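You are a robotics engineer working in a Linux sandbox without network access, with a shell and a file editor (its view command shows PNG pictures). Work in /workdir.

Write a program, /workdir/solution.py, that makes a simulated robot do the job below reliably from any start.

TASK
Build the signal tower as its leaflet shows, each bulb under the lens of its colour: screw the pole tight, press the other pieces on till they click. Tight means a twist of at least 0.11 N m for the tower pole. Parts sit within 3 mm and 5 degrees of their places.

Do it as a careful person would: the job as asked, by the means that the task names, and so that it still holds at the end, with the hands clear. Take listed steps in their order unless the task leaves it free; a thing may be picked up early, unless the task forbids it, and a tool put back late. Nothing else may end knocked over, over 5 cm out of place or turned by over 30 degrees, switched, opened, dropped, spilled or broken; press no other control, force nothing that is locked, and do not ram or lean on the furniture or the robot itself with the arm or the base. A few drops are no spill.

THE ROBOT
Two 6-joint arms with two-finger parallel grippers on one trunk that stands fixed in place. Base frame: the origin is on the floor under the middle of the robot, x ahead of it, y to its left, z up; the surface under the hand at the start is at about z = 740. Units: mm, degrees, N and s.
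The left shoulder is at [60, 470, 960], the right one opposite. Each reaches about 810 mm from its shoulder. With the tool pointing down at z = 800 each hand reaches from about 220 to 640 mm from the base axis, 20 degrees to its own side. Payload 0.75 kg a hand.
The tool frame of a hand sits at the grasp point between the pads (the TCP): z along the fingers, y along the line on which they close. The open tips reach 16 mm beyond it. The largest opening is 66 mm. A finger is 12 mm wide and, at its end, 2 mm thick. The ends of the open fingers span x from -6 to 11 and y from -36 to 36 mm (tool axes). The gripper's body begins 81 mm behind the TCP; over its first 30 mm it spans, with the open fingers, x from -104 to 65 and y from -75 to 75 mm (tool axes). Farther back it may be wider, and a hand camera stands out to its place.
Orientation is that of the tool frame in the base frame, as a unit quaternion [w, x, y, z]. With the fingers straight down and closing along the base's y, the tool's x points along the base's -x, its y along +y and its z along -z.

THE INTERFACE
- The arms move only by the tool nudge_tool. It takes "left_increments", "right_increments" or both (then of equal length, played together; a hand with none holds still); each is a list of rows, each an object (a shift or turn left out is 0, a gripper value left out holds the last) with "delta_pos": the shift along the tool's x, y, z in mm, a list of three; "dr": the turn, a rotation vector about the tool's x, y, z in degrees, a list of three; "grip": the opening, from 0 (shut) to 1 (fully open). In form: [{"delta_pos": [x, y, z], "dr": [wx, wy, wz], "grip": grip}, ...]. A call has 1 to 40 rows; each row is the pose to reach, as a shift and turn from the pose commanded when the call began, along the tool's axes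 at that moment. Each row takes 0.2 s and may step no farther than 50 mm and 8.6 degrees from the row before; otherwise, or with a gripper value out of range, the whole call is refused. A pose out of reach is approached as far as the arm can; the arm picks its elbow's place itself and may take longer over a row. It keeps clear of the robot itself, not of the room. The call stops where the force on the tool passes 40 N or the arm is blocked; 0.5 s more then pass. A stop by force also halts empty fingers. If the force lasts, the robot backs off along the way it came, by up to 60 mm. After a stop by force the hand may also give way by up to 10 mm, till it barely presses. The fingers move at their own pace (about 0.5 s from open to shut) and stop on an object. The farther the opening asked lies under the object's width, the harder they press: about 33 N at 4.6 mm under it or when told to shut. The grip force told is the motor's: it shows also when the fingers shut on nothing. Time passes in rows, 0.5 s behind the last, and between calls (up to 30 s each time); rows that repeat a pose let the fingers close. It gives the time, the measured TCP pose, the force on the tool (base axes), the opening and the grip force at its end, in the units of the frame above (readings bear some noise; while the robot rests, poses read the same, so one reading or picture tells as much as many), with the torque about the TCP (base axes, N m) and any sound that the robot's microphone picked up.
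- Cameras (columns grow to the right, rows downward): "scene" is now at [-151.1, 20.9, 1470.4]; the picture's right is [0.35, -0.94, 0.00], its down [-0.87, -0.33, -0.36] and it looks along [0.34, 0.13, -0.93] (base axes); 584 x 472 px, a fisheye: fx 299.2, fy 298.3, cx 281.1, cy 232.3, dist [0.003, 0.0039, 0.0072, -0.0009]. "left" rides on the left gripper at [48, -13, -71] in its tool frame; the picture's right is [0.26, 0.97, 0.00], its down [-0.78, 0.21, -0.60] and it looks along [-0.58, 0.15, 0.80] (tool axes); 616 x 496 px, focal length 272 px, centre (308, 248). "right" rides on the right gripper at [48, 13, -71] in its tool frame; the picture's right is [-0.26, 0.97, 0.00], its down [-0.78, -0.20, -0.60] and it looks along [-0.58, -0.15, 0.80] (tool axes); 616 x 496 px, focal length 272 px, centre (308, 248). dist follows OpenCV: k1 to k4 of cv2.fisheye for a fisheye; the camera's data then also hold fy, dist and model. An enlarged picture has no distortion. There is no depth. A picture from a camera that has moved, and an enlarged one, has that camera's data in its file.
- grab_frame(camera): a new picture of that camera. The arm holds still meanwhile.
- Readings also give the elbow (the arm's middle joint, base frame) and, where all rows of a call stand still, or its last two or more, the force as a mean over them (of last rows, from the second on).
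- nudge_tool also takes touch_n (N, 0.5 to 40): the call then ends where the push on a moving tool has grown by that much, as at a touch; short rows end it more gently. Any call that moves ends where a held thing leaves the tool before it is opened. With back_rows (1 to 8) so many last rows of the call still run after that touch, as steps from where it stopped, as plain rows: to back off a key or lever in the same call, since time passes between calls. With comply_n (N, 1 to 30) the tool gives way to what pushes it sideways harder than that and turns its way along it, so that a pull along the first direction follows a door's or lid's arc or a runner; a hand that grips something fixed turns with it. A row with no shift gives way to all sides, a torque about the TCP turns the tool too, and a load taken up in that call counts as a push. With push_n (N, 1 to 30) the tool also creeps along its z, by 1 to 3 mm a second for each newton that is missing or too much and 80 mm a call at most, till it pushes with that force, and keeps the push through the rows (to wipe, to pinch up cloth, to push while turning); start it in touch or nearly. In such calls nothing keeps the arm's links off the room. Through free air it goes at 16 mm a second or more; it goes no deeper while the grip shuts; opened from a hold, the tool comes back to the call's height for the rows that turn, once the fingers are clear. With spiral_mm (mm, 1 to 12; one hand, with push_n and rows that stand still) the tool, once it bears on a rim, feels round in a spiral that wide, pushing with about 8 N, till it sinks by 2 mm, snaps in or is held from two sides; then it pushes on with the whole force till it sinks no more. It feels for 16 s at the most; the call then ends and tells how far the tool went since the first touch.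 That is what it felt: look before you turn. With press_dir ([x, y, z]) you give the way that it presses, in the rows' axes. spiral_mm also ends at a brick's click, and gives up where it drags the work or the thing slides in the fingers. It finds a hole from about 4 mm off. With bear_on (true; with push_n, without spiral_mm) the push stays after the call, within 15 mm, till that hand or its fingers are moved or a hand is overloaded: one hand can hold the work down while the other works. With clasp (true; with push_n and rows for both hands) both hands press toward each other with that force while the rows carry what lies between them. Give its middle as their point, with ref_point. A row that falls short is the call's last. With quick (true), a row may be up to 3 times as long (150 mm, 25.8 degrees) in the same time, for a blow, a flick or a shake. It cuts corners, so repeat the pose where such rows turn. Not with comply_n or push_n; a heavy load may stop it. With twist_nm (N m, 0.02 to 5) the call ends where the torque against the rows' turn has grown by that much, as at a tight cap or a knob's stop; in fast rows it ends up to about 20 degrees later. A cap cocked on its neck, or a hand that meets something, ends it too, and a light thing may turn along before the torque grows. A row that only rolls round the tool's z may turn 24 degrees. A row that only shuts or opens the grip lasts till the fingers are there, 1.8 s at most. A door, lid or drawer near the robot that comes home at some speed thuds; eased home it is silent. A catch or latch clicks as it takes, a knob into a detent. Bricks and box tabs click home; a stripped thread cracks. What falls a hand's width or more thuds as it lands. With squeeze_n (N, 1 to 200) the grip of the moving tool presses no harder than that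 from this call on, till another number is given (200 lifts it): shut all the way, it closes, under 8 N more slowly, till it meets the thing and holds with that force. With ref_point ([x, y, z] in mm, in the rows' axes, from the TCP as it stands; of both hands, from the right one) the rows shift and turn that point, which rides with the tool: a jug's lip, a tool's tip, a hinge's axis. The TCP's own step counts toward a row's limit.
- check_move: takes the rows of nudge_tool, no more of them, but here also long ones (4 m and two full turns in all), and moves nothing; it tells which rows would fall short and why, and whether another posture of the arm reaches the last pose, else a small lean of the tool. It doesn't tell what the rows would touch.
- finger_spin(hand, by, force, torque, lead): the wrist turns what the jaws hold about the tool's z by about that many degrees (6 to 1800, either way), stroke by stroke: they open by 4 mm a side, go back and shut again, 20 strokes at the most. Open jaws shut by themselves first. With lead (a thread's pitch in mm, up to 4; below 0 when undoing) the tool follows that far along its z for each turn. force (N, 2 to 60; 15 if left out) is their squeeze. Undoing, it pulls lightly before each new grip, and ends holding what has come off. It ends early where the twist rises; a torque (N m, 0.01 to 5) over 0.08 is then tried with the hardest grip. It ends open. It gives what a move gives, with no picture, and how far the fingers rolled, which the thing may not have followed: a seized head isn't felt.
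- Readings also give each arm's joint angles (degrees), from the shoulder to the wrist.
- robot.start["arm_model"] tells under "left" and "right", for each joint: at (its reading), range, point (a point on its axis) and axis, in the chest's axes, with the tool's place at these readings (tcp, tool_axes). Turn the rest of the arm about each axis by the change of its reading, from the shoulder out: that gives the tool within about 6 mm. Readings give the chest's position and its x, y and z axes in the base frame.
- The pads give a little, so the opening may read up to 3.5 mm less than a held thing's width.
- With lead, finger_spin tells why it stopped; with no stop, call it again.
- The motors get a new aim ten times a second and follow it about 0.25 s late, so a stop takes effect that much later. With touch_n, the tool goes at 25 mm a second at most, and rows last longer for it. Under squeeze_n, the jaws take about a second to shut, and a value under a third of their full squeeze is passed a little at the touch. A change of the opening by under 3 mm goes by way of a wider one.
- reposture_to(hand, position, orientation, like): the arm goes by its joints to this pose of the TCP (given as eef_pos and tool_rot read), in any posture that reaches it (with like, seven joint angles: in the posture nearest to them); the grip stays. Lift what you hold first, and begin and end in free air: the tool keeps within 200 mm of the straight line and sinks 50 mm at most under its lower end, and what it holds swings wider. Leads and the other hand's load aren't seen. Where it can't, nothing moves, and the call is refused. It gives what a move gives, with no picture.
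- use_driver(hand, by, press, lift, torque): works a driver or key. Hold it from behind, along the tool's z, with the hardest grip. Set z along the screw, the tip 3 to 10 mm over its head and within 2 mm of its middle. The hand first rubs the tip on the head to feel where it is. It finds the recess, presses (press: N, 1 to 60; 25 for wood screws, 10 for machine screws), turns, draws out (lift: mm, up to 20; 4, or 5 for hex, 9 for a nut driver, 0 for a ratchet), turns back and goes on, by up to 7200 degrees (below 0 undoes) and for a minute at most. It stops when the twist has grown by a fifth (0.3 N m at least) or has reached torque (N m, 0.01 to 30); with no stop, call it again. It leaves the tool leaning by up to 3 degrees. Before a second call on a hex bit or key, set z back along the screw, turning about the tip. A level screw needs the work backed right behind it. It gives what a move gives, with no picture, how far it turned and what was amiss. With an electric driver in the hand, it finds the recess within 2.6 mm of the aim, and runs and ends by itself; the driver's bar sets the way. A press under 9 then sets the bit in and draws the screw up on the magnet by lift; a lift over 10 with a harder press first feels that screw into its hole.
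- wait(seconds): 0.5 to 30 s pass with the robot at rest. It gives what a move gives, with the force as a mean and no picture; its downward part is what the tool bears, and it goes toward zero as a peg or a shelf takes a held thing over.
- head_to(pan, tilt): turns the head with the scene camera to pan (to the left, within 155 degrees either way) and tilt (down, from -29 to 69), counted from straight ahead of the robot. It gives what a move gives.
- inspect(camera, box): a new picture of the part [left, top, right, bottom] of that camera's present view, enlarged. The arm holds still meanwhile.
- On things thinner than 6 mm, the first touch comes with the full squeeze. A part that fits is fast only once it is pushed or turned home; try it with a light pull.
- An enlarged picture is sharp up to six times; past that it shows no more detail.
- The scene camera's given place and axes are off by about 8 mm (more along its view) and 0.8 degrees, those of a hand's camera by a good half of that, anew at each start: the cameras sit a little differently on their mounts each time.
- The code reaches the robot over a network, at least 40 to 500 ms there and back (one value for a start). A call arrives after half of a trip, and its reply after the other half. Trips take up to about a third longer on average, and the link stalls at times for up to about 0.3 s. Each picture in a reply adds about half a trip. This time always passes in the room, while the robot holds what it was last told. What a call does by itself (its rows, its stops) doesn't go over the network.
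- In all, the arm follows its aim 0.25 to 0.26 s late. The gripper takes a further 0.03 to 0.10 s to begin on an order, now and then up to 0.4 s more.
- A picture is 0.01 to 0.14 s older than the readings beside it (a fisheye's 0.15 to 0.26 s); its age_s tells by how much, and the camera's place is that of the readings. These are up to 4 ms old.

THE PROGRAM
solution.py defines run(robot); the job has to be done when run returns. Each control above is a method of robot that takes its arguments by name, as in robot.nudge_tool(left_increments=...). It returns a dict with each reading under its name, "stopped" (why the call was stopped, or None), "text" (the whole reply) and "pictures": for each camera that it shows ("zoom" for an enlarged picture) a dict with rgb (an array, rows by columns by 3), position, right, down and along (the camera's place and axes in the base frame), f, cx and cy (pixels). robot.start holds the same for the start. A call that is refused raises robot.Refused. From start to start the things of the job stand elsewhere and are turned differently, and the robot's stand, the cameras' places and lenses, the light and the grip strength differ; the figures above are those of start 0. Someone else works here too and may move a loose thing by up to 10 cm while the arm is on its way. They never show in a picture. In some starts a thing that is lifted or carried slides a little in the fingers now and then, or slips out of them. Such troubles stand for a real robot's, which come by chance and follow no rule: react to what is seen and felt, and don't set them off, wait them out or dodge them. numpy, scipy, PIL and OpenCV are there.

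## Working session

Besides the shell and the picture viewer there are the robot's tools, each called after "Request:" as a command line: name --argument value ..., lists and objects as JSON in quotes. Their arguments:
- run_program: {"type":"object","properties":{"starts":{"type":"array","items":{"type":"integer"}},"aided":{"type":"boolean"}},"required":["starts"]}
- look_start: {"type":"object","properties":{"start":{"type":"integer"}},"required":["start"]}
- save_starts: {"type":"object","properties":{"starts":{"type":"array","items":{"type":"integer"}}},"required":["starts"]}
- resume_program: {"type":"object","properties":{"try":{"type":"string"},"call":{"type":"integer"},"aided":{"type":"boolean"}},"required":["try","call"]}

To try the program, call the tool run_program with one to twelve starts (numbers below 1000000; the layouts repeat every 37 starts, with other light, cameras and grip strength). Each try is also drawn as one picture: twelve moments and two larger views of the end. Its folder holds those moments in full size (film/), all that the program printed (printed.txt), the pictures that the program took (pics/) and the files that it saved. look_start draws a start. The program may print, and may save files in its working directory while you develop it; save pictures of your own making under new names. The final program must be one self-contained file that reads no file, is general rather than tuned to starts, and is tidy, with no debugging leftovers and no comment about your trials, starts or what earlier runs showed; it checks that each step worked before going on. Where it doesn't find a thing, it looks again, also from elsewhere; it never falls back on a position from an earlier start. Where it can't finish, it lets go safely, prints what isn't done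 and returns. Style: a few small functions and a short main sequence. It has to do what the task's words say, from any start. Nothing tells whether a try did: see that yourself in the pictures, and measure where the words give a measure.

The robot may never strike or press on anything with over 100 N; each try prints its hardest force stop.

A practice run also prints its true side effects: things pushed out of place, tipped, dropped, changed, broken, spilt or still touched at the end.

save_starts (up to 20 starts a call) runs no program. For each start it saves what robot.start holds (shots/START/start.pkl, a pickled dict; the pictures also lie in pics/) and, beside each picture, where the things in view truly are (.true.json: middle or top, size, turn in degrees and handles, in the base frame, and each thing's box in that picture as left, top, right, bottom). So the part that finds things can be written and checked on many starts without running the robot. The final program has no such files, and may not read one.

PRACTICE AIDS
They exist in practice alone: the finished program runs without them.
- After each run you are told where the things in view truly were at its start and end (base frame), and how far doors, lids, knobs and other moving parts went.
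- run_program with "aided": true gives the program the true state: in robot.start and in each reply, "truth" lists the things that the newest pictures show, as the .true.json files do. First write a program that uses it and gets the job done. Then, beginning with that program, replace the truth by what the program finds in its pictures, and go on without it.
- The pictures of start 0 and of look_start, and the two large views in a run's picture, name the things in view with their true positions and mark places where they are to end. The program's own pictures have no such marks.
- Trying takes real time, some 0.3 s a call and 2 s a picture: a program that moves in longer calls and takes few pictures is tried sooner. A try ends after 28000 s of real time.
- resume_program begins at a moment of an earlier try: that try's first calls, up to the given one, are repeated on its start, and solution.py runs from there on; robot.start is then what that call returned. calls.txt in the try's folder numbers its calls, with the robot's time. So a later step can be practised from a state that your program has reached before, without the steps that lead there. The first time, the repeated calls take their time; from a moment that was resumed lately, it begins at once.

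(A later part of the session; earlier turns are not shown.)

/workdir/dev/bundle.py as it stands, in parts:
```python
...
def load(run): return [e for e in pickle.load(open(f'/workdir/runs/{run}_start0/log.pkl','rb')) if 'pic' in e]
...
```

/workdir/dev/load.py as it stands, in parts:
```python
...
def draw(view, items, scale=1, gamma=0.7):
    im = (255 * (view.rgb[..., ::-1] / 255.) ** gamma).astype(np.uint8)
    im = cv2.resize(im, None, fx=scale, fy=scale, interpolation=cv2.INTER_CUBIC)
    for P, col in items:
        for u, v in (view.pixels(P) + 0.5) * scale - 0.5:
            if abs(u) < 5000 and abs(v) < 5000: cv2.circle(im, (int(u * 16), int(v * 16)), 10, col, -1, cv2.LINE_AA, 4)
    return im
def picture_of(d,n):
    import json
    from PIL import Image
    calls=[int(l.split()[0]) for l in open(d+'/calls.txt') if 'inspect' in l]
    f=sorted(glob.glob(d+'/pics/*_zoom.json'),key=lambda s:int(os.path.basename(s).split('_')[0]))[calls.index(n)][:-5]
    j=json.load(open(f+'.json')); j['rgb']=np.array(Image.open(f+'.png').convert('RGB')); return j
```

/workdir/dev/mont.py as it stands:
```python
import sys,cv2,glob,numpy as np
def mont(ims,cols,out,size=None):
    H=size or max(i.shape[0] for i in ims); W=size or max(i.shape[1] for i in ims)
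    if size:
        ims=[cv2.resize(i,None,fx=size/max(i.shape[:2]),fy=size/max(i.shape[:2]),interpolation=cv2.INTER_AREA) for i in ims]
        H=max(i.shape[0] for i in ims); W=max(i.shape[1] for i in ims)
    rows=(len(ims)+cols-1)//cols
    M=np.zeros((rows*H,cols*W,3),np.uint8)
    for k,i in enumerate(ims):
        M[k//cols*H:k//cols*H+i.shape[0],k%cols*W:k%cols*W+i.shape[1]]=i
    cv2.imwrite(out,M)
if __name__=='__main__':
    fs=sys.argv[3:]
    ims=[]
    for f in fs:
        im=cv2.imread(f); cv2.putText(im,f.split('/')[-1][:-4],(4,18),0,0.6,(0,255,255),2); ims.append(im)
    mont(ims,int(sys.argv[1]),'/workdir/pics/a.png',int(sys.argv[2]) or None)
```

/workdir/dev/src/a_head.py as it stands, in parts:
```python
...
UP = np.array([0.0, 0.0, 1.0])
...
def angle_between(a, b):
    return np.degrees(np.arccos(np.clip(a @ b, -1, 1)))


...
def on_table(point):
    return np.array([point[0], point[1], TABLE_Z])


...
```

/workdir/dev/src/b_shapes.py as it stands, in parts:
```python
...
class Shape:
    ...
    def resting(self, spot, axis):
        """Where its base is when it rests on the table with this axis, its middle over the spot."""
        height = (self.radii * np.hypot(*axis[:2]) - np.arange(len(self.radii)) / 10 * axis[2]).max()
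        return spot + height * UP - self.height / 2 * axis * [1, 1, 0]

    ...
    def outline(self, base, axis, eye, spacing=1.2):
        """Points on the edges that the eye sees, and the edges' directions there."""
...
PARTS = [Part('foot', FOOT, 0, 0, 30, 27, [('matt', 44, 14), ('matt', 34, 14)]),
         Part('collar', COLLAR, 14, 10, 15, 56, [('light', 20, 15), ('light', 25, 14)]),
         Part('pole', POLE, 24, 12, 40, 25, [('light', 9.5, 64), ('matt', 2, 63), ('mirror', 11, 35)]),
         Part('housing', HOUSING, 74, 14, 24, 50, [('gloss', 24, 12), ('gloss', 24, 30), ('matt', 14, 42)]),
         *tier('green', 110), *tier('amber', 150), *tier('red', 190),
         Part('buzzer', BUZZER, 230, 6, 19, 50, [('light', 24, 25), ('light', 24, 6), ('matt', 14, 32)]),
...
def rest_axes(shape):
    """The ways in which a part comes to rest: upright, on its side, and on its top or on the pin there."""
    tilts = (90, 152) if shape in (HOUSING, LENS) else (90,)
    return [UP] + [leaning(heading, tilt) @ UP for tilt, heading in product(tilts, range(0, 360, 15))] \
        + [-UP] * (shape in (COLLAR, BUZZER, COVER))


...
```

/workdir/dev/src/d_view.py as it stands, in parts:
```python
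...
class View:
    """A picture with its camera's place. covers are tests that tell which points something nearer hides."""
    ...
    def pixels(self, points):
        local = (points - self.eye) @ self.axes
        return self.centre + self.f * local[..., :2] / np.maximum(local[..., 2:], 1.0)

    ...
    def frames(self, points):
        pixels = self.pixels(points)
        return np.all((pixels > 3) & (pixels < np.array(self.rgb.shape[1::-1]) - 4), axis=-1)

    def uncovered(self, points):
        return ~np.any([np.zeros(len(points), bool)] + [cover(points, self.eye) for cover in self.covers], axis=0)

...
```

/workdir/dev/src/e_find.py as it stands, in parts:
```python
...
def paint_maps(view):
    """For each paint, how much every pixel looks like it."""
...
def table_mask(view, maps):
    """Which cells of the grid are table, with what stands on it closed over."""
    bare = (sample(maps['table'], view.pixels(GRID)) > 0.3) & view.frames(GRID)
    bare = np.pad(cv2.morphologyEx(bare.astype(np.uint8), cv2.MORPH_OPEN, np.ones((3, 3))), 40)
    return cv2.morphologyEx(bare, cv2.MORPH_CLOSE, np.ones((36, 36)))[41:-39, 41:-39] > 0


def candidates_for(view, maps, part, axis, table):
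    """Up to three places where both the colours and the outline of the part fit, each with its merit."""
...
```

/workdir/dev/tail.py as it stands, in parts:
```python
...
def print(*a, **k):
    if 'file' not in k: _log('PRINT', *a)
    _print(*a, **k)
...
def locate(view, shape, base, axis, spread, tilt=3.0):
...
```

```bash
cd /workdir; for k in 0 1 2 3 4 5 6 7 8 9; do echo "== $k"; awk '/DROPPED/{print $1,$4,$5,$6,$7,$8,$9,$10; d=1; next} d&&/found/{sub(/.*missing/,"   1st missing"); print; d=0} /RESULT|TURNING|PRINT|Traceback|Error/{print "  ",$0}' runs/028_start$k/log.txt | cut -c1-190 | uniq -f3 | head -24; done
```

```text
== 0
#26 DROPPED red bulb from [389.7 113.4 854.5]
   1st missing [] suspects [('red bulb', 'red bulb(382 139 740 t0)')]
   #43 t112 c58 RESULT red bulb 0 red bulb(382 139 740 t0) [388.  130.2 740. ] set()
#59 DROPPED pole from [ 476.5 -233.1 915.7]
   1st missing [] suspects [('pole', 'pole(480 -255 740 t0)')]
   #76 t221 c128 RESULT pole 0 pole(480 -255 740 t0) [ 488.  -268.7  740. ] set()
#92 DROPPED cover from [312.5 192.1 863.5] 
   1st missing [] suspects [('cover', 'cover(305 216 740 t0)')]
   #109 t326 c194 RESULT cover 0 cover(305 216 740 t0) [309.6 207.9 740. ] set()
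#126 DROPPED housing from [461.7 51.8 894.6] 
   1st missing [] suspects [('housing', 'housing(427 108 740 t0)')]
   #143 t445 c298 RESULT housing 0 housing(427 108 740 t0) [434.   98.9 740. ] set()
   #147 t462 c301 PRINT Outer trouble the collar is not where it was
== 1
#28 DROPPED buzzer from [ 655. -205.4 887.6]
   1st missing ['green bulb'] suspects [('buzzer', 'buzzer(677 -215 740 t180)')]
   #43 t141 c108 PRINT Trouble there is no way to stand the buzzer up
   #86 t384 c304 RESULT buzzer 2 buzzer(677 -215 740 t180) [ 676.3 -207.   740. ] {'buzzer'}
#102 DROPPED red bulb from [472.2 126. 916.1]
   1st missing ['green bulb'] suspects [('buzzer', 'buzzer(677 -215 740 t180)'), ('red bulb', 'red bulb(480 150 740 t0)')]
   #120 t488 c395 PRINT Trouble there is no way to stand the buzzer up
   #163 t723 c590 RESULT red bulb 2 red bulb(480 150 740 t0) [484.4 155.3 740. ] {'buzzer'}
#180 DROPPED amber lens from [ 538.8 -143.2
   1st missing ['green bulb'] suspects [('buzzer', 'buzzer(677 -215 740 t180)'), ('amber lens', 'amber lens(466 -170 728 t152)')]
   #210 t902 c752 TURNING amber lens right from [ 470.1 -165.2  740. ] [-0.  -0.5 -0.9] z [ 0.   0.3 -0.9] to [ 543.2 -220.   740. ] z [-0.3  0.6 -0.7] axis [-0.5  0.9  0. ]
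   #235 t967 c770 TURNING amber lens right from [ 540.9 -214.7  740. ] [-0.5  0.9  0. ] z [-0.3  0.5 -0.8] to [ 540.9 -214.7  740. ] z [-0.3  0.5 -0.8] axis [-0.5  0.9  0. ]
   #265 t1029 c789 TURNING amber lens right from [ 537.1 -213.5  740. ] [-0.5  0.9  0. ] z [-0.3  0.5 -0.8] to [ 537.1 -213.5  740. ] z [-0.3  0.5 -0.8] axis [-0.5  0.9  0. ]
   #293 t1090 c803 TURNING amber lens right from [ 535.8 -209.4  740. ] [-0.5  0.9  0. ] z [-0.3  0.5 -0.8] to [ 535.8 -209.4  740. ] z [-0.3  0.5 -0.8] axis [-0.5  0.9  0. ]
   #319 t1145 c817 TURNING amber lens right from [ 533.5 -207.7  740. ] [-0.5  0.9  0. ] z [-0.3  0.6 -0.8] to [ 533.5 -207.7  740. ] z [-0.3  0.6 -0.8] axis [-0.5  0.9  0. ]
   #346 t1197 c821 PRINT Trouble the amber lens does not stay upright
   #360 t1258 c893 TURNING amber lens right from [ 527.7 -203.   740. ] [-0.5  0.9  0. ] z [-0.4  0.6 -0.7] to [ 527.7 -203.   740. ] z [-0.4  0.6 -0.7] axis [-0.5  0.9  0. ]
   #390 t1321 c907 TURNING amber lens right from [ 523.7 -195.   740. ] [-0.5  0.9  0. ] z [-0.3  0.6 -0.8] to [ 543.2 -220.   740. ] z [-0.3  0.6 -0.8] axis [-0.5  0.9  0. ]
   #416 t1376 c920 TURNING amber lens right from [ 538.1 -219.2  740. ] [-0.5  0.9  0. ] z [-0.3  0.5 -0.8] to [ 538.1 -219.2  740. ] z [-0.3  0.5 -0.8] axis [-0.5  0.9  0. ]
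   #441 t1426 c934 TURNING amber lens right from [ 538.6 -216.3  740. ] [-0.5  0.9  0. ] z [-0.3  0.5 -0.8] to [ 538.6 -216.3  740. ] z [-0.3  0.5 -0.8] axis [-0.5  0.9  0. ]
   #466 t1480 c951 TURNING amber lens right from [ 534.3 -213.5  740. ] [-0.5  0.9  0. ] z [-0.3  0.5 -0.8] to [ 534.3 -213.5  740. ] z [-0.3  0.5 -0.8] axis [-0.5  0.9  0. ]
   #490 t1532 c955 PRINT Trouble the amber lens does not stay upright
   #505 t1592 c1029 TURNING amber lens right from [ 534.5 -205.1  740. ] [-0.5  0.9  0. ] z [-0.3  0.6 -0.8] to [ 534.5 -205.1  740. ] z [-0.3  0.6 -0.8] axis [-0.5  0.9  0. ]
   #531 t1654 c1049 TURNING amber lens right from [ 532.9 -197.5  740. ] [-0.5  0.9  0. ] z [ 0.4 -0.6 -0.7] to [ 532.9 -197.5  740. ] z [-0.3  0.5 -0.8] axis [-0.1  0.2  1. ]
== 2
#24 DROPPED buzzer from [482.7 -18.1 854. ]
   1st missing [] suspects [('buzzer', 'buzzer(514 36 740 t0)')]
   #41 t136 c118 RESULT buzzer 0 buzzer(514 36 740 t0) [514.4  34.7 740. ] set()
#57 DROPPED cover from [355.7 2.7 937.2] 
   1st missing [] suspects [('cover', 'cover(327 3 740 t0)')]
   #74 t245 c182 RESULT cover 0 cover(327 3 740 t0) [329.6   2.2 740. ] set()
#91 DROPPED housing from [377.6 -64.5 884.6] 
   1st missing [] suspects [('housing', 'housing(315 -87 731 t90)')]
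   #103 t326 c286 TURNING housing right from [325.6 -88.4 740. ] [ 1.  -0.2  0. ] z [-0.6  0.1 -0.8] to [325.6 -88.4 740. ] z [-0.5  0.4 -0.8] axis [-0.1  0.1  1. ]
   #132 t411 c337 TURNING housing right from [391.   56.4 740. ] [-0.5 -0.1 -0.9] z [ 0.7  0.2 -0.7] to [391.4 -64.8 740. ] z [-0.2  0.2 -1. ] axis [-0.8  0.6  0. ]
   #134 t450 c338 PRINT Trouble the housing is not where it was
   #146 t500 c442 TURNING housing right from [324.2 -85.4 740. ] [ 0.4 -0.3 -0.9] z [-0.6  0.4 -0.6] to [324.2 -85.4 740. ] z [-0.2  0.1 -1. ] axis [-0.8  0.6  0. ]
   #176 t582 c484 TURNING housing right from [334.  -99.6 740. ] [ 0.8 -0.5  0. ] z [-0.5  0.4 -0.8] to [334.  -99.6 740. ] z [-0.5  0.4 -0.8] axis [-0.1  0.1  1. ]
   #178 t617 c485 PRINT Trouble the housing is not where it was
   #190 t667 c573 TURNING housing right from [ 359.4 -150.2  740. ] [0.5 0.9 0. ] z [-0.3 -0.5 -0.8] to [ 359.4 -150.2  740. ] z [-0.   0.7 -0.7] axis [-0.   0.2  1. ]
   #224 t772 c608 RESULT housing 2 housing(361 -147 740 t0) [ 363.9 -145.6  740. ] set()
#241 DROPPED green lens from [573.8 313.3 886.8]
   1st missing [] suspects [('green lens', 'green lens(583 337 740 t0)')]
   #253 t852 c658 PRINT Trouble there is no way to stand the green lens up
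   #282 t976 c741 RESULT green lens 2 green lens(583 337 740 t0) [581.8 331.9 740. ] set()
   #296 t1008 c744 PRINT Outer trouble row 1 steps farther than a row can; nothing moved
== 3
#26 DROPPED cover from [527.6 82.1 903. ]
   1st missing [] suspects [('cover', 'cover(540 104 740 t0)')]
   #43 t133 c81 RESULT cover 0 cover(540 104 740 t0) [541.1  97.4 740. ] set()
#59 DROPPED buzzer from [ 401.4 -185.3 928.9]
   1st missing [] suspects [('buzzer', 'buzzer(348 -153 740 t0)')]
   #76 t246 c183 RESULT buzzer 0 buzzer(348 -153 740 t0) [ 352.1 -155.9  740. ] set()
#92 DROPPED pole from [ 617. -272. 881.4]
   1st missing ['pole'] suspects [('pole', 'pole(579 -308 735 t90)')]
   #117 t471 c369 TURNING pole right from [ 566.6 -309.4  740. ] [1.  0.3 0. ] z [ 0.  0. -1.] to [ 566.6 -309.4  740. ] z [ 0.  0. -1.] axis [-0.3  1.   0. ]
   #144 t531 c394 TURNING pole right from [ 566.6 -309.4  740. ] [-0.3  1.   0. ] z [ 0.  0. -1.] to [ 566.6 -309.4  740. ] z [ 0.  0. -1.] axis [ 0.3 -1.   0. ]
   #172 t599 c422 TURNING pole right from [ 566.6 -309.4  740. ] [ 0.3 -1.   0. ] z [-0.2  0.6 -0.8] to [ 566.6 -309.4  740. ] z [-0.2  0.6 -0.8] axis [-0.1  0.2  1. ]
   #202 t691 c451 RESULT pole 0 pole(563 -315 740 t180) [ 564.3 -317.1  740. ] set()
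#218 DROPPED green bulb from [379.4 -15.5 857.7]
   1st missing [] suspects [('green bulb', 'green bulb(354 -18 740 t0)')]
   #235 t785 c502 RESULT green bulb 0 green bulb(354 -18 740 t0) [357.5 -22.4 740. ] set()
#251 DROPPED amber lens from [ 486.1 -187.2
   1st missing [] suspects [('amber lens', 'amber lens(492 -210 740 t0)')]
   #268 t888 c564 RESULT amber lens 0 amber lens(492 -210 740 t0) [ 494.7 -212.2  740. ] set()
== 4
#26 DROPPED buzzer from [ 322.7 -112.6 907.3]
   1st missing [] suspects [('buzzer', 'buzzer(301 -136 740 t0)')]
   #43 t131 c122 RESULT buzzer 0 buzzer(301 -136 740 t0) [ 301.9 -132.7  740. ] set()
#60 DROPPED green lens from [469. 66. 893.9]
   1st missing [] suspects [('green lens', 'green lens(477 84 740 t0)')]
   #77 t223 c168 RESULT green lens 0 green lens(477 84 740 t0) [472.8  86.3 740. ] set()
#95 DROPPED cover from [354.4 119.9 923.2] 
   1st missing [] suspects [('cover', 'cover(335 135 740 t0)')]
   #112 t330 c236 RESULT cover 0 cover(335 135 740 t0) [332.5 134.8 740. ] set()
#130 DROPPED pole from [ 457.5 -239.4 946.5]
   1st missing [] suspects [('pole', 'pole(461 -263 740 t0)')]
   #147 t433 c297 RESULT pole 0 pole(461 -263 740 t0) [ 458.6 -254.5  740. ] set()
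#163 DROPPED collar from [ 491.7 -164.3 864.1]
   1st missing [] suspects [('collar', 'collar(501 -191 740 t0)')]
   #180 t548 c385 RESULT collar 0 collar(501 -191 740 t0) [ 498.2 -183.1  740. ] set()
== 5
#27 DROPPED cover from [508.3 137.6 851.6] 
   1st missing [] suspects [('cover', 'cover(521 169 740 t0)')]
   #44 t135 c82 RESULT cover 0 cover(521 169 740 t0) [524.7 171.2 740. ] set()
#61 DROPPED green lens from [318.7 125. 944.3]
   1st missing [] suspects [('green lens', 'green lens(305 151 740 t0)')]
   #73 t213 c129 TURNING green lens left from [297.6 161.9 740. ] [ 0.3 -0.3 -0.9] z [-0.2  0.2 -0.9] to [297.6 161.9 740. ] z [ 0.5  0.4 -0.7] axis [0.8 0.6 0. ]
   #77 t245 c131 PRINT Trouble the green lens is not where it was
   #89 t283 c176 TURNING green lens left from [297.3 161.8 740. ] [ 0.3 -0.3 -0.9] z [-0.2  0.2 -0.9] to [297.3 161.8 740. ] z [ 0.5  0.4 -0.7] axis [0.8 0.6 0. ]
   #93 t318 c178 PRINT Trouble the green lens is not where it was
   #110 t386 c227 RESULT green lens 2 green lens(305 151 740 t0) [303.9 153.1 740. ] set()
#126 DROPPED red bulb from [406.7 78.1 933.
   1st missing [] suspects [('red bulb', 'red bulb(401 109 740 t0)')]
   #143 t493 c281 RESULT red bulb 0 red bulb(401 109 740 t0) [403.  110.3 740. ] set()
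#159 DROPPED collar from [371. 331.1 898.8] 
   1st missing [] suspects [('collar', 'collar(363 359 740 t0)')]
   #176 t606 c360 RESULT collar 0 collar(363 359 740 t0) [364.7 366.3 740. ] set()
#193 DROPPED buzzer from [446. -93.2 886.6] 
   1st missing [] suspects [('buzzer', 'buzzer(422 -147 740 t180)')]
   #205 t696 c453 TURNING buzzer right from [ 422.4 -151.3  740. ] [ 0.  0. -1.] z [ 0.8  0.  -0.6] to [ 451.2 -119.9  740. ] z [ 0.4 -0.5 -0.8] axis [ 0.7 -0.7  0. ]
   #232 t781 c495 TURNING buzzer right from [ 458.3 -121.7  740. ] [ 0.7 -0.7  0. ] z [ 0.  0. -1.] to [ 458.3 -121.7  740. ] z [ 0.  0. -1.] axis [ 0.7 -0.8  0. ]
   #261 t863 c545 TURNING buzzer right from [ 460.9 -126.   740. ] [ 0.7 -0.7  0. ] z [ 0.  0. -1.] to [ 460.9 -126.   740. ] z [ 0.  0. -1.] axis [ 0.7 -0.8  0. ]
   #289 t944 c590 TURNING buzzer right from [ 468.3 -126.5  740. ] [ 0.7 -0.7  0. ] z [ 0.  0. -1.] to [ 435.2 -119.9  740. ] z [ 0.  0. -1.] axis [ 0.7 -0.7  0. ]
   #317 t1024 c628 TURNING buzzer right from [ 439.3 -120.2  740. ] [ 0.7 -0.7  0. ] z [-0.4  0.4 -0.8] to [323.2 -87.9 740. ] z [ 0.7  0.1 -0.7] axis [0.2 0.  1. ]
   #341 t1099 c632 PRINT Trouble the buzzer does not stay upright
== 6
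#25 DROPPED cover from [423.9 11. 901.4] 
   1st missing [] suspects [('cover', 'cover(391 -23 737 t19)')]
   #42 t144 c98 RESULT cover 0 cover(391 -23 737 t19) [393.7 -20.  740. ] set()
#60 DROPPED green lens from [361.6 154.7 862.8]
   1st missing [] suspects [('green lens', 'green lens(347 180 740 t0)')]
   #72 t228 c143 TURNING green lens left from [335.6 196.  740. ] [ 0.3 -0.3 -0.9] z [-0.4  0.4 -0.8] to [335.6 196.  740. ] z [ 0.3  0.3 -0.9] axis [0.7 0.7 0. ]
   #76 t257 c145 PRINT Trouble the green lens is not where it was
   #88 t299 c190 TURNING green lens left from [335.3 195.8 740. ] [ 0.3 -0.3 -0.9] z [-0.4  0.4 -0.8] to [335.3 195.8 740. ] z [ 0.3  0.3 -0.9] axis [0.7 0.7 0. ]
   #90 t328 c191 PRINT Trouble the green lens is not where it was
   #102 t370 c235 TURNING green lens left from [335. 196. 740.] [ 0.3 -0.3 -0.9] z [-0.4  0.4 -0.8] to [335. 196. 740.] z [ 0.3  0.3 -0.9] axis [0.7 0.7 0. ]
   #104 t398 c236 PRINT Trouble the green lens is not where it was
   #114 t412 c254 RESULT green lens 2 green lens(347 180 740 t0) [336.8 181.4 740. ] {'green lens'}
#131 DROPPED buzzer from [512.6 35.6 896.7] 
   1st missing [] suspects [('green lens', 'green lens(347 180 740 t0)'), ('buzzer', 'buzzer(538 40 740 t0)')]
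   #143 t515 c339 TURNING green lens left from [336.2 193.  740. ] [ 0.4 -0.3 -0.9] z [-0.3  0.2 -0.9] to [336.2 193.  740. ] z [-0.5 -0.5 -0.7] axis [-0.7 -0.7  0. ]
   #148 t544 c341 PRINT Trouble the green lens is not where it was
   #160 t593 c426 TURNING green lens left from [335.8 192.8 740. ] [ 0.3 -0.3 -0.9] z [-0.4  0.4 -0.8] to [335.8 192.8 740. ] z [ 0.3  0.3 -0.9] axis [0.7 0.7 0. ]
   #162 t621 c426 PRINT Trouble the green lens is not where it was
   #174 t671 c511 TURNING green lens left from [335.6 192.7 740. ] [ 0.3 -0.3 -0.9] z [-0.2  0.2 -0.9] to [335.6 192.7 740. ] z [-0.5 -0.5 -0.7] axis [-0.7 -0.7  0. ]
   #178 t702 c512 PRINT Trouble the green lens is not where it was
   #188 t717 c577 RESULT buzzer 2 buzzer(538 40 740 t0) [538.7  42.7 740. ] {'green lens', 'buzzer'}
   #203 t774 c580 PRINT Outer trouble row 1 steps farther than a row can; nothing moved
#240 DROPPED red bulb from [372.5 77.8 888.2]
   1st missing [] suspects [('green lens', 'green lens(347 180 740 t0)'), ('buzzer', 'buzzer(538 40 740 t0)'), ('pole', 'pole(311 -328 740 t0)'), ('red bulb', 'red bulb(441 109 738 t90)')]
== 7
#26 DROPPED cover from [315.4 135.5 915. ]
   1st missing [] suspects [('cover', 'cover(296 153 740 t0)')]
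   #43 t133 c77 RESULT cover 0 cover(296 153 740 t0) [299.4 159.6 740. ] set()
#59 DROPPED red lens from [300.3 -80. 943.6]
   1st missing [] suspects [('red lens', 'red lens(281 -97 740 t0)')]
   #71 t217 c123 TURNING red lens right from [ 272.5 -102.7  740. ] [ 0.2  0.4 -0.9] z [-0.2 -0.3 -0.9] to [ 272.5 -102.7  740. ] z [ 0.6 -0.3 -0.7] axis [ 0.9 -0.5  0. ]
   #73 t241 c124 PRINT Trouble the red lens is not where it was
   #85 t284 c165 TURNING red lens left from [ 272.5 -102.8  740. ] [ 0.2  0.4 -0.9] z [-0.2 -0.3 -0.9] to [276.7  16.  740. ] z [ 0.6  0.3 -0.7] axis [0.9 0.4 0. ]
   #88 t315 c166 PRINT Trouble the red lens is not where it was
   #100 t362 c213 TURNING red lens left from [ 272.4 -102.7  740. ] [ 0.2  0.4 -0.9] z [-0.2 -0.3 -0.9] to [308.7 -16.  740. ] z [ 0.6  0.3 -0.7] axis [0.9 0.5 0. ]
   #106 t400 c214 PRINT Trouble the red lens is not where it was
   #116 t417 c234 RESULT red lens 2 red lens(281 -97 740 t0) [282.3 -92.1 740. ] {'red lens'}
#132 DROPPED buzzer from [419.6 2. 842.6] 
   1st missing [] suspects [('buzzer', 'buzzer(388 4 740 t0)'), ('red lens', 'red lens(281 -97 740 t0)')]
   #152 t580 c368 RESULT buzzer 0 buzzer(388 4 740 t0) [391.   9. 740.] set()
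#168 DROPPED housing from [339.4 301.2 926.3] 
   1st missing [] suspects [('housing', 'housing(485 481 739 t90)')]
   #180 t664 c467 TURNING housing left from [501.5 493.6 740. ] [ 1.  -0.2  0. ] z [-0.6  0.1 -0.8] to [501.5 493.6 740. ] z [ 0.5  0.5 -0.7] axis [0.1 0.1 1. ]
   #182 t692 c467 PRINT Trouble the housing is not where it was
   #194 t741 c556 TURNING housing left from [501.4 493.6 740. ] [ 1.  -0.2  0. ] z [-0.6  0.1 -0.8] to [501.4 493.6 740. ] z [ 0.5  0.5 -0.7] axis [0.1 0.1 1. ]
   #196 t768 c557 PRINT Trouble the housing is not where it was
   #208 t817 c656 TURNING housing left from [504.  492.9 740. ] [ 1.  -0.2  0. ] z [-0.6  0.1 -0.8] to [504.  492.9 740. ] z [ 0.5  0.5 -0.7] axis [0.1 0.1 1. ]
   #210 t846 c657 PRINT Trouble the housing is not where it was
   #220 t861 c718 RESULT housing 2 housing(485 481 739 t90) [501.5 493.6 740. ] {'housing'}
== 8
#25 DROPPED pole from [ 595.8 -207.4 912.7]
   1st missing [] suspects [('pole', 'pole(611 -222 740 t0)')]
   #42 t128 c83 RESULT pole 0 pole(611 -222 740 t0) [ 619.4 -232.4  740. ] set()
#58 DROPPED green bulb from [ 334.4 -298.7
   1st missing [] suspects [('green bulb', 'green bulb(293 -326 738 t90)')]
   #70 t198 c122 TURNING green bulb right from [ 302.8 -338.9  740. ] [-0.5 -0.9  0. ] z [ 0.2  0.3 -0.9] to [ 327.5 -165.1  740. ] z [ 0.3 -0.2 -0.9] axis [-0.8  0.7  0. ]
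   #96 t256 c138 TURNING green bulb right from [ 327.5 -165.1  740. ] [-0.8  0.7  0. ] z [ 0.5 -0.4 -0.8] to [ 327.5 -165.1  740. ] z [ 0.5 -0.4 -0.8] axis [ 0.1 -0.1  1. ]
   #129 t338 c164 RESULT green bulb 0 green bulb(315 -149 740 t0) [ 326.9 -163.4  740. ] set()
#145 DROPPED red lens from [ 561.1 -273.2
   1st missing [] suspects [('red lens', 'red lens(570 -294 740 t0)')]
   #157 t413 c214 PRINT Trouble there is no way to stand the red lens up
   #191 t555 c317 RESULT red lens 2 red lens(570 -294 740 t0) [ 581.  -304.5  740. ] {'red lens'}
   #205 t601 c322 PRINT Outer trouble row 1 steps farther than a row can; nothing moved
#238 DROPPED cover from [434.8 216.3 912.8] 
   1st missing [] suspects [('cover', 'cover(438 250 740 t0)'), ('red lens', 'red lens(570 -294 740 t0)'), ('collar', 'collar(381 -46 740 t0)')]
   #252 t734 c461 PRINT Trouble there is no way to stand the red lens up
   #286 t894 c641 RESULT cover 2 cover(438 250 740 t0) [438.3 230.6 740. ] {'cover', 'red lens'}
== 9
#25 DROPPED amber bulb from [434.6 -25.1 853.
   1st missing [] suspects [('amber bulb', 'amber bulb(438 -47 740 t0)')]
   #42 t118 c69 RESULT amber bulb 0 amber bulb(438 -47 740 t0) [445.2 -56.7 740. ] set()
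#59 DROPPED buzzer from [498.4 84. 926. ]
   1st missing [] suspects [('buzzer', 'buzzer(513 106 740 t0)')]
   #76 t234 c167 RESULT buzzer 0 buzzer(513 106 740 t0) [521.6  93.8 740. ] set()
#95 DROPPED collar from [512.3 255. 883.7] 
   1st missing [] suspects [('collar', 'collar(529 242 740 t0)')]
   #112 t348 c262 RESULT collar 0 collar(529 242 740 t0) [540.  228.9 740. ] set()
#131 DROPPED cover from [576.3 88.5 939.4] 
   1st missing [] suspects [('cover', 'cover(598 104 740 t0)')]
   #148 t456 c324 RESULT cover 0 cover(598 104 740 t0) [605.5  91.1 740. ] set()
#164 DROPPED housing from [416.6 112.1 859.6] 
   1st missing [] suspects [('housing', 'housing(388 159 740 t0)')]
   #181 t567 c443 RESULT housing 0 housing(388 159 740 t0) [398.5 146.5 740. ] set()
```

```bash
cd /workdir; for k in 5 6 7 8 2 1; do ls runs/028_start$k/find*.jpg | xargs -n1 basename | tr -d 'findjpg.' | xargs | cut -c1-150; done; python dev/mont.py 4 480 runs/028_start5/find0073.jpg runs/028_start6/find0072.jpg runs/028_start7/find0071.jpg runs/028_start8/find0157.jpg runs/028_start7/find0180.jpg runs/028_start7/fit0182.jpg runs/028_start2/find0132.jpg runs/028_start2/fit0178.jpg; grep -h "^#18[0-2] " runs/028_start7/log.txt | cut -c1-250; grep -h "^#1[0-3][0-9] " runs/028_start2/log.txt | grep -v "level_by\|settle" | cut -c1-200 | head -50
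```

```text
0006 0037 0039 0044 0071 0073 0087 0089 0103 0105 0110 0136 0138 0143 0169 0171 0176 0203 0205 0232 0261 0289 0317 0351 0353 0358
0006 0035 0037 0042 0070 0072 0086 0088 0100 0102 0114 0141 0143 0158 0160 0172 0174 0188 0250 0252 0255 0257 0284 0313 0315 0320
0006 0036 0038 0043 0069 0071 0083 0085 0098 0100 0116 0142 0144 0147 0152 0178 0180 0192 0194 0206 0208 0220 0247 0249 0251 0263 0265 0277 0279 0291
0006 0035 0037 0042 0068 0070 0096 0124 0129 0155 0157 0167 0169 0179 0181 0191 0248 0250 0252 0262 0264 0274 0276 0286
0006 0034 0036 0041 0067 0069 0074 0101 0103 0132 0144 0146 0176 0188 0190 0219 0224 0251 0253 0263 0265 0275 0277 0282
0006 0008 0038 0040 0043 0053 0055 0058 0068 0070 0073 0083 0085 0112 0114 0117 0120 0130 0132 0135 0145 0147 0150 0160 0162 0190 0192 0194 0196 0199 
#180 t664 c444    DRIFT [-0.3 -0.4 -0.4] [0.1 0.  0.1]
#180 t664 c466 found  missing ['foot', 'collar', 'pole', 'housing', 'green bulb', 'green lens', 'amber bulb', 'amber lens', 'red bulb', 'red lens', 'buzzer', 'cover'] suspects [('housing', 'housing(485 481 739 t90)')]
#180 t664 c467 TURNING housing left from [501.5 493.6 740. ] [ 1.  -0.2  0. ] z [-0.6  0.1 -0.8] to [501.5 493.6 740. ] z [ 0.5  0.5 -0.7] axis [0.1 0.1 1. ]
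#180 t664 c467 PICK  left housing R
#182 t692 c467    DRIFT [ 0.6 -0.3 -1.4] [ 0.1  0.  -0.1]
#182 t692 c467    fit housing sc 0.25 moved [ -6.  -14.4   9.2] tilt 2.5 base [470.5 484.6 775. ] housing(485 481 739 t90)
#182 t692 c467 PRINT Trouble the housing is not where it was
#182 t692 c467 EMPTY_HANDS 
#101 t292 c254 found foot(432 66) cover(330 -5) pole(507 269) collar(347 187) red lens(548 132) amber lens(539 -137) red bulb(301 301) amber bulb(295 62) green lens(583 329) buzzer(514 27) green bulb(
#101 t292 c254 STAND_UP  housing
#103 t326 c254    DRIFT [ 0.6 -0.4 -0.6] [-0.   0.1  0.1]
#103 t326 c285 found cover(317 10) green bulb(266 -119) missing ['foot', 'collar', 'pole', 'housing', 'green lens', 'amber bulb', 'amber lens', 'red bulb', 'red lens', 'buzzer'] suspects [('housing', 
#103 t326 c286 TURNING housing right from [325.6 -88.4 740. ] [ 1.  -0.2  0. ] z [-0.6  0.1 -0.8] to [325.6 -88.4 740. ] z [-0.5  0.4 -0.8] axis [-0.1  0.1  1. ]
#103 t326 c286 PICK  right housing R
#105 t362 c286    DRIFT [ 1.1  1.6 -0.9] [-0.1  0.   0. ]
#105 t362 c287    fit housing sc 0.37 moved [ 1.7  4.9 -4.2] tilt 2.8 base [302.2 -78.9 761. ] housing(315 -87 731 t90)
#107 t365 c287    DRIFT [ 0.8  1.3 -0.2] [-0.1  0.   0. ]
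#107 t365 c287    fit housing sc 0.34 moved [-1.  -0.8 -1. ] tilt 0.6 base [301.6 -80.  759.5] housing(315 -87 731 t90)
#111 t369 c287    DRIFT [ 1.   1.6 -0.5] [-0.1  0.1  0. ]
#111 t369 c288    fit housing sc 0.36 moved [-2.   0.4 -0.5] tilt 0.5 base [299.4 -79.8 759.1] housing(315 -87 731 t90)
#113 t372 c288    DRIFT [0.9 1.4 0. ] [-0.1 -0.1  0.1]
#113 t372 c289    fit housing sc 0.36 moved [ 0.1 -0.3  0.1] tilt 0.3 base [299.5 -80.2 759.3] housing(315 -87 731 t90)
#117 t378 c289    grip r 0 w 48.7 gf 32.9 read [325.2 -83.  769.3]
#118 t379 c289    glide r miss [0.6 0.3 0.8] turn [ 0.3 -0.4 -0.2]
#119 t379 c289    DRIFT [ 0.8  1.1 -0.3] [-0.2  0.1  0. ]
#119 t379 c290    fit housing sc 0.39 moved [ 0.6  1.4 -0.6] tilt 0.3 base [300.3 -78.3 794.2] housing(315 -85 766 t90)
#119 t379 c290    fit housing sc 0.39 moved [ 0.3  1.8 10. ] tilt 2.2 base [299.9 -78.5 794.5] housing(315 -85 766 t90)
#119 t379 c291    fit housing sc 0.11 moved [-1.6 -5.  11.6] tilt 0.1 base [298.1 -84.6 784.5] housing(315 -85 766 t90)
#119 t379 c291    fit housing sc 0.07 moved [ 3.8  1.8 11.4] tilt 0.5 base [303.5 -77.6 773.4] housing(315 -85 766 t90)
#119 t379 c291 SET_DOWN  right [325.6 -88.4 740. ] R [-0.1  0.1  1. ]
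#121 t389 c291    DRIFT [-0.   0.5  0.2] [ 0.  -0.1 -0. ]
#121 t389 c292    fit housing sc 0.40 moved [0.1 0.7 0.1] tilt 0.8 base [327.3 -89.8 795.3] housing(326 -91 785 t170)
#121 t389 c293    fit housing sc 0.32 moved [-7.1  1.8 -0.8] tilt 0.4 base [320.3 -88.7 783.5] housing(326 -91 785 t170)
#121 t389 c293    fit housing sc 0.21 moved [-4.7 -4.4  7.3] tilt 1.0 base [323.  -95.1 780.6] housing(326 -91 785 t170)
#121 t389 c294    fit housing sc 0.27 moved [-12.3   1.2  -5.3] tilt 1.3 base [315.6 -88.7 757. ] housing(326 -91 785 t170)
#124 t396 c294    press r 0N read [332.1 -94.9 785.2] held [328.3 -92.4 758.4] F [1.5 0.1 3.2] T [-0.06, 0.15, 0.11]
#125 t398 c294    press r 0N read [331.2 -95.5 778.3] held [327.3 -93.  751.5] F [-1.6 -2.6  3.6] T [-0.09, 0.19, 0.16]
#126 t399 c294    press r 0N read [331.2 -95.7 772.5] held [327.4 -93.2 745.7] F [-0.4 -1.7  3.5] T [-0.12, 0.19, 0.2]
#127 t400 c294    press r 0N read [331.1 -94.6 772.3] held [327.2 -92.  745.5] F [-6.7 -8.5 13.2] T [-0.22, 0.29, 0.18]
#129 t403 c294    grip r 1 w 65.7 gf 0.1 read [330.8 -94.2 772.8]
#130 t405 c294    glide r miss [ 1.7  0.4 -0.1] turn [-0.  -0.2 -0.3]
#132 t411 c294    DRIFT [ 0.7 -0.1 -0.7] [-0. -0.  0.]
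#132 t411 c336 found cover(316 11) green bulb(265 -119) housing(380 63 t152 h-166) missing ['foot', 'collar', 'pole', 'green lens', 'amber bulb', 'amber lens', 'red bulb', 'red lens', 'buzzer'] suspec
#132 t411 c337 TURNING housing right from [391.   56.4 740. ] [-0.5 -0.1 -0.9] z [ 0.7  0.2 -0.7] to [391.4 -64.8 740. ] z [-0.2  0.2 -1. ] axis [-0.8  0.6  0. ]
#132 t411 c337 PICK  right housing R
#134 t450 c337    DRIFT [ 0.4  1.6 -0. ] [-0.  -0.1  0. ]
#134 t450 c338    fit housing sc 0.23 moved [-8.5 28.8 13.8] tilt 1.6 base [393.7  88.6 800.3] housing(321 -87 727 t152)
#134 t450 c338 PRINT Trouble the housing is not where it was
#134 t450 c338 EMPTY_HANDS 
#136 t453 c338    glide l miss [ 0.9 -1.9  1. ] turn [ 0.9  0.5 -0.1]
#138 t456 c338    glide r miss [-0.1  1.9  1.4] turn [0.3 0.1 0. ]
#138 t456 c338 RECOVER 
```

View /workdir/pics/a.png

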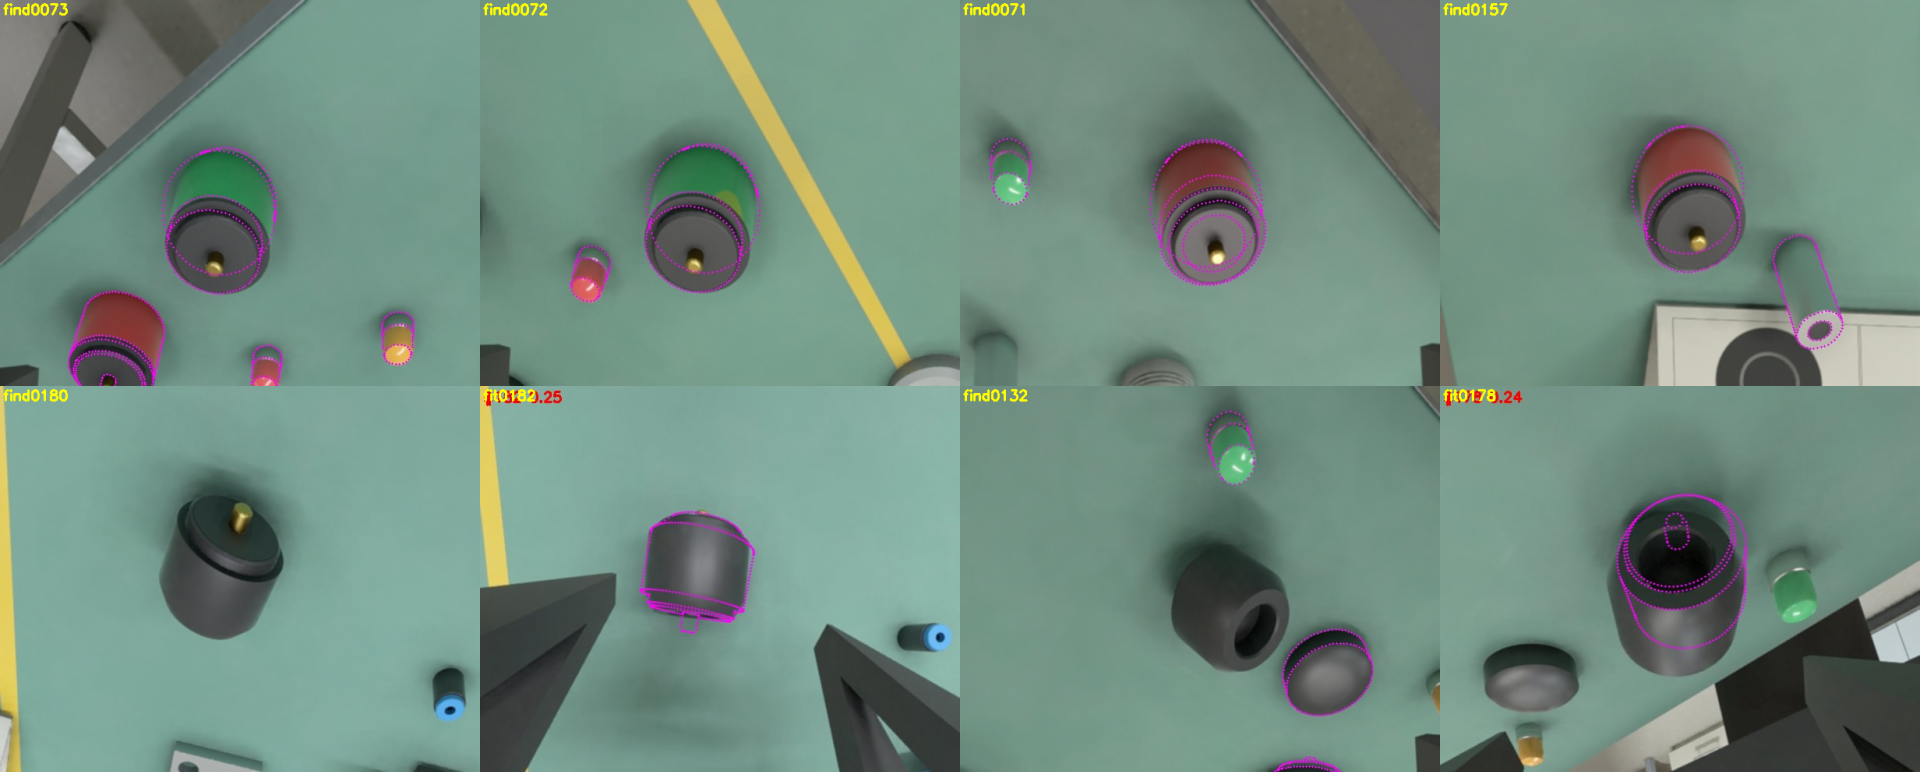

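```bash
cd /workdir; nproc; cat > dev/rest_data.py <<'EOF'
exec(open('/workdir/dev/load.py').read())
import re
def rest_cases(run='028'):
    cases=[]
    for d in sorted(glob.glob(f'/workdir/runs/{run}_start*')):
        cur=None; seen=set()
        for l in open(d+'/log.txt'):
            m=re.search(r'STAND_UP +(.*)',l)
            if m: cur=m.group(1).strip()
            if 'RECOVER' in l or 'RESULT' in l: cur=None
            if ' found ' in l and cur:
                m=re.search(re.escape(cur)+r"', '"+re.escape(cur)+r'\((\S+) (\S+) (\S+) t(\d+)\)',l)
                if m:
                    key=(cur,)+m.groups()
                    if key in seen: continue
                    seen.add(key)
                    cases.append((d,int(l.split()[0][1:]),cur,on_table(np.array(m.groups()[:2],float)),int(m.group(4))))
    return cases
BY={p.name:p for p in PARTS}
EOF
cat > /tmp/r1.py <<'EOF'
exec(open('/workdir/dev/rest_data.py').read())
C=rest_cases(); print(len(C),[(c[0][-1],c[1],c[2],c[4]) for c in C if c[4]>5])
for d,n,name,place,tilt in C:
    if (d[-1],n) not in (('5',73),('7',71),('7',180),('2',132)): continue
    view=View(picture_of(d,n)); maps=paint_maps(view); table=table_mask(view,maps); part=BY[name]; t=time.time()
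    R=[]
    for axis in rest_axes(part.shape):
        for m,_,p,a in candidates_for(view,maps,part,axis,table):
            R.append((round(m,2),(p-place)[:2].round(),round(angle_between(a,UP))))
    print(d[-1],n,name,tilt,sorted(R,key=lambda r:-r[0])[:5],[r for r in R if r[2]==0],time.time()-t)
    px=view.pixels(place+25*UP).astype(int); print({k:round(float(v[px[1]-15:px[1]+15,px[0]-15:px[0]+15].mean()),2) for k,v in maps.items()})
EOF
python /tmp/r1.py
```

```text
2
77 [('1', 43, 'buzzer', 180), ('1', 210, 'amber lens', 152), ('1', 235, 'amber lens', 90), ('1', 265, 'amber lens', 90), ('1', 293, 'amber lens', 90), ('1', 319, 'amber lens', 90), ('1', 360, 'amber lens', 90), ('1', 390, 'amber lens', 90), ('1', 416, 'amber lens', 90), ('1', 441, 'amber lens', 90), ('1', 466, 'amber lens', 90), ('1', 505, 'amber lens', 90), ('1', 531, 'amber lens', 90), ('1', 573, 'amber lens', 90), ('1', 608, 'housing', 152), ('1', 693, 'housing', 152), ('2', 103, 'housing', 90), ('2', 132, 'housing', 152), ('2', 176, 'housing', 90), ('2', 190, 'housing', 90), ('3', 117, 'pole', 90), ('3', 144, 'pole', 90), ('3', 172, 'pole', 90), ('3', 197, 'pole', 180), ('5', 205, 'buzzer', 180), ('5', 232, 'buzzer', 90), ('5', 261, 'buzzer', 90), ('5', 289, 'buzzer', 90), ('5', 317, 'buzzer', 90), ('6', 37, 'cover', 19), ('6', 257, 'red bulb', 90), ('6', 284, 'red bulb', 90), ('7', 180, 'housing', 90), ('8', 70, 'green bulb', 90), ('8', 96, 'green bulb', 90)]
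2 132 housing 152 [(np.float64(1.5), array([ 72., 156.]), 152), (np.float64(1.37), array([ 71., 160.]), 152), (np.float64(1.34), array([ 73., 151.]), 152), (np.float64(1.22), array([ 75., 149.]), 152)] [] 27.646082878112793
{'table': 0.0, 'mirror': 0.0, 'matt': 0.11, 'gloss': 0.63, 'light': 0.0, 'green': 0.0, 'amber': 0.01, 'red': 0.02}
5 73 green lens 0 [(np.float64(2.09), array([ -5., -19.]), 0), (np.float64(1.41), array([-14.,  -9.]), 152), (np.float64(1.37), array([-13.,  -9.]), 152)] [(np.float64(2.09), array([ -5., -19.]), 0)] 9.644887208938599
{'table': 0.01, 'mirror': 0.0, 'matt': 0.29, 'gloss': 0.12, 'light': 0.03, 'green': 0.4, 'amber': 0.01, 'red': 0.03}
7 71 red lens 0 [(np.float64(1.86), array([0., 4.]), 0), (np.float64(1.38), array([ 7., 16.]), 152)] [(np.float64(1.86), array([0., 4.]), 0)] 8.507023572921753
{'table': 0.01, 'mirror': 0.0, 'matt': 0.45, 'gloss': 0.09, 'light': 0.5, 'green': 0.0, 'amber': 0.02, 'red': 0.06}
7 180 housing 90 [] [] 13.393141984939575
{'table': 0.0, 'mirror': 0.0, 'matt': 0.88, 'gloss': 0.1, 'light': 0.08, 'green': 0.0, 'amber': 0.03, 'red': 0.09}
```

```bash
cd /workdir; cat > /tmp/r2.py <<'EOF'
exec(open('/workdir/dev/rest_data.py').read())
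cv2.setNumThreads(1)
C=rest_cases()
sel=[c for c in C if (c[0][-1],c[1]) in (('1',43),('1',210),('1',235),('1',608),('1',693),('2',103),('2',132),('2',176),('2',190),('3',117),('3',197),('5',205),('5',232),('6',37),('6',257),('7',180),('8',70),('5',73),('7',71))]
def merit(view,shape,fit):
    P=shape.outline(fit.base,fit.axis,view.eye)[0]
    return (fit.score-0.25)*(view.frames(P)&view.uncovered(P)).sum()
ims=[]
for d,n,name,place,tilt in sel[int(sys.argv[1])::2]:
    view=View(picture_of(d,n)); part=BY[name]; shape=part.shape; t=time.time()
    R=[(locate(view,shape,shape.resting(place,a),a,40),a) for a in rest_axes(shape)]
    R=sorted(R,key=lambda r:-merit(view,shape,r[0]))[:6]
    R=[(locate(view,shape,f.base,f.axis,6,6),a) for f,a in R]
    R=sorted(R,key=lambda r:-merit(view,shape,r[0]))
    print(d[-1],n,name,tilt,'%.0fs'%(time.time()-t),' | '.join('%.0f %.2f t%d h%d'%(merit(view,shape,f),f.score,round(angle_between(a,UP)),np.degrees(np.arctan2(*f.axis[1::-1]))) for f,a in R),flush=True)
    f=R[0][0]
    cv2.imwrite('/tmp/rr_%s_%d.png'%(d[-1],n),draw(view,[(shape.outline(f.base,f.axis,view.eye,2)[0],(255,0,255))]))
EOF
rm -f /tmp/rr_*; python /tmp/r2.py 0 > /tmp/o0 2>&1 & python /tmp/r2.py 1 > /tmp/o1 2>&1; wait; cat /tmp/o0 /tmp/o1; python dev/mont.py 5 380 /tmp/rr_*.png
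```

```text
1 43 buzzer 180 8s 175 0.73 t180 h90 | 140 0.47 t0 h-90 | 60 0.39 t90 h4 | 55 0.38 t90 h30 | 52 0.37 t90 h15 | 34 0.33 t90 h44
1 235 amber lens 90 13s 140 0.60 t90 h118 | 101 0.47 t90 h-61 | 38 0.39 t152 h31 | 35 0.33 t152 h-155 | 20 0.30 t152 h-155 | 13 0.30 t152 h18
1 693 housing 152 16s 50 0.39 t152 h118 | 29 0.33 t90 h-48 | 29 0.33 t152 h126 | 28 0.33 t90 h-56 | 28 0.32 t152 h114 | 21 0.29 t90 h131
2 132 housing 152 22s 51 0.40 t152 h-34 | 39 0.36 t152 h-48 | 36 0.35 t152 h-53 | 30 0.34 t152 h-18 | 28 0.34 t152 h1 | 24 0.33 t152 h31
2 190 housing 90 19s 86 0.49 t90 h62 | 48 0.38 t90 h69 | 44 0.37 t152 h-75 | 31 0.33 t152 h-98 | 30 0.33 t90 h47 | 30 0.33 t152 h-91
3 197 pole 180 8s 93 0.64 t0 h-25 | 14 0.32 t90 h89 | 3 0.27 t90 h15 | 2 0.26 t90 h-89 | -1 0.25 t90 h-164 | -2 0.24 t90 h-73
5 205 buzzer 180 10s 174 0.73 t180 h91 | 141 0.47 t0 h-89 | 62 0.40 t90 h28 | 62 0.40 t90 h44 | 41 0.34 t90 h15 | 39 0.34 t90 h57
6 37 cover 19 8s 26 0.37 t180 h-12 | 18 0.33 t0 h-174 | 17 0.33 t90 h-105 | 15 0.32 t90 h73 | 10 0.30 t90 h61 | 10 0.30 t90 h-119
7 71 red lens 0 19s 242 0.67 t0 h174 | 81 0.54 t152 h55 | 70 0.51 t152 h52 | 52 0.39 t90 h71 | 51 0.38 t90 h48 | 34 0.34 t90 h58
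8 70 green bulb 90 7s 39 0.55 t90 h-115 | 16 0.37 t90 h-106 | 12 0.34 t90 h60 | 10 0.33 t90 h72 | 3 0.27 t90 h-14 | 2 0.26 t90 h-134
1 210 amber lens 152 13s 98 0.50 t152 h-102 | 98 0.61 t152 h38 | 86 0.53 t152 h1 | 84 0.53 t152 h9 | 73 0.49 t152 h48 | 71 0.50 t152 h13
1 608 housing 152 15s 58 0.41 t152 h118 | 53 0.40 t152 h116 | 31 0.33 t152 h126 | 30 0.33 t90 h-48 | 29 0.33 t90 h-57 | 17 0.28 t0 h-113
2 103 housing 90 19s 90 0.45 t90 h170 | 46 0.37 t90 h-5 | 14 0.29 t152 h-80 | 12 0.28 t90 h73 | 10 0.28 t152 h-84 | 9 0.28 t152 h41
2 176 housing 90 21s 104 0.53 t90 h145 | 49 0.37 t90 h-31 | 12 0.29 t152 h56 | 8 0.27 t152 h41 | 3 0.26 t90 h57 | -4 0.24 t152 h-58
3 117 pole 90 8s 82 0.60 t90 h-165 | 62 0.57 t90 h14 | 18 0.33 t0 h109 | 15 0.33 t90 h104 | 9 0.30 t90 h89 | 7 0.28 t90 h-75
5 73 green lens 0 19s 243 0.67 t0 h67 | 62 0.45 t152 h-63 | 51 0.39 t90 h-44 | 49 0.42 t152 h-51 | 46 0.37 t90 h-59 | 36 0.34 t152 h118
5 232 buzzer 90 13s 192 0.65 t90 h-48 | 97 0.42 t90 h130 | 19 0.28 t90 h-54 | -11 0.22 t180 h-85 | -12 0.23 t90 h121 | -20 0.21 t90 h-12
6 257 red bulb 90 5s 45 0.60 t90 h-174 | 19 0.40 t90 h-167 | 13 0.35 t90 h0 | 10 0.33 t90 h-74 | 9 0.32 t90 h14 | 1 0.26 t90 h-60
7 180 housing 90 18s 137 0.55 t90 h173 | 42 0.37 t90 h-4 | 38 0.35 t152 h164 | 32 0.34 t152 h-171 | 30 0.33 t152 h156 | 27 0.32 t152 h138
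```

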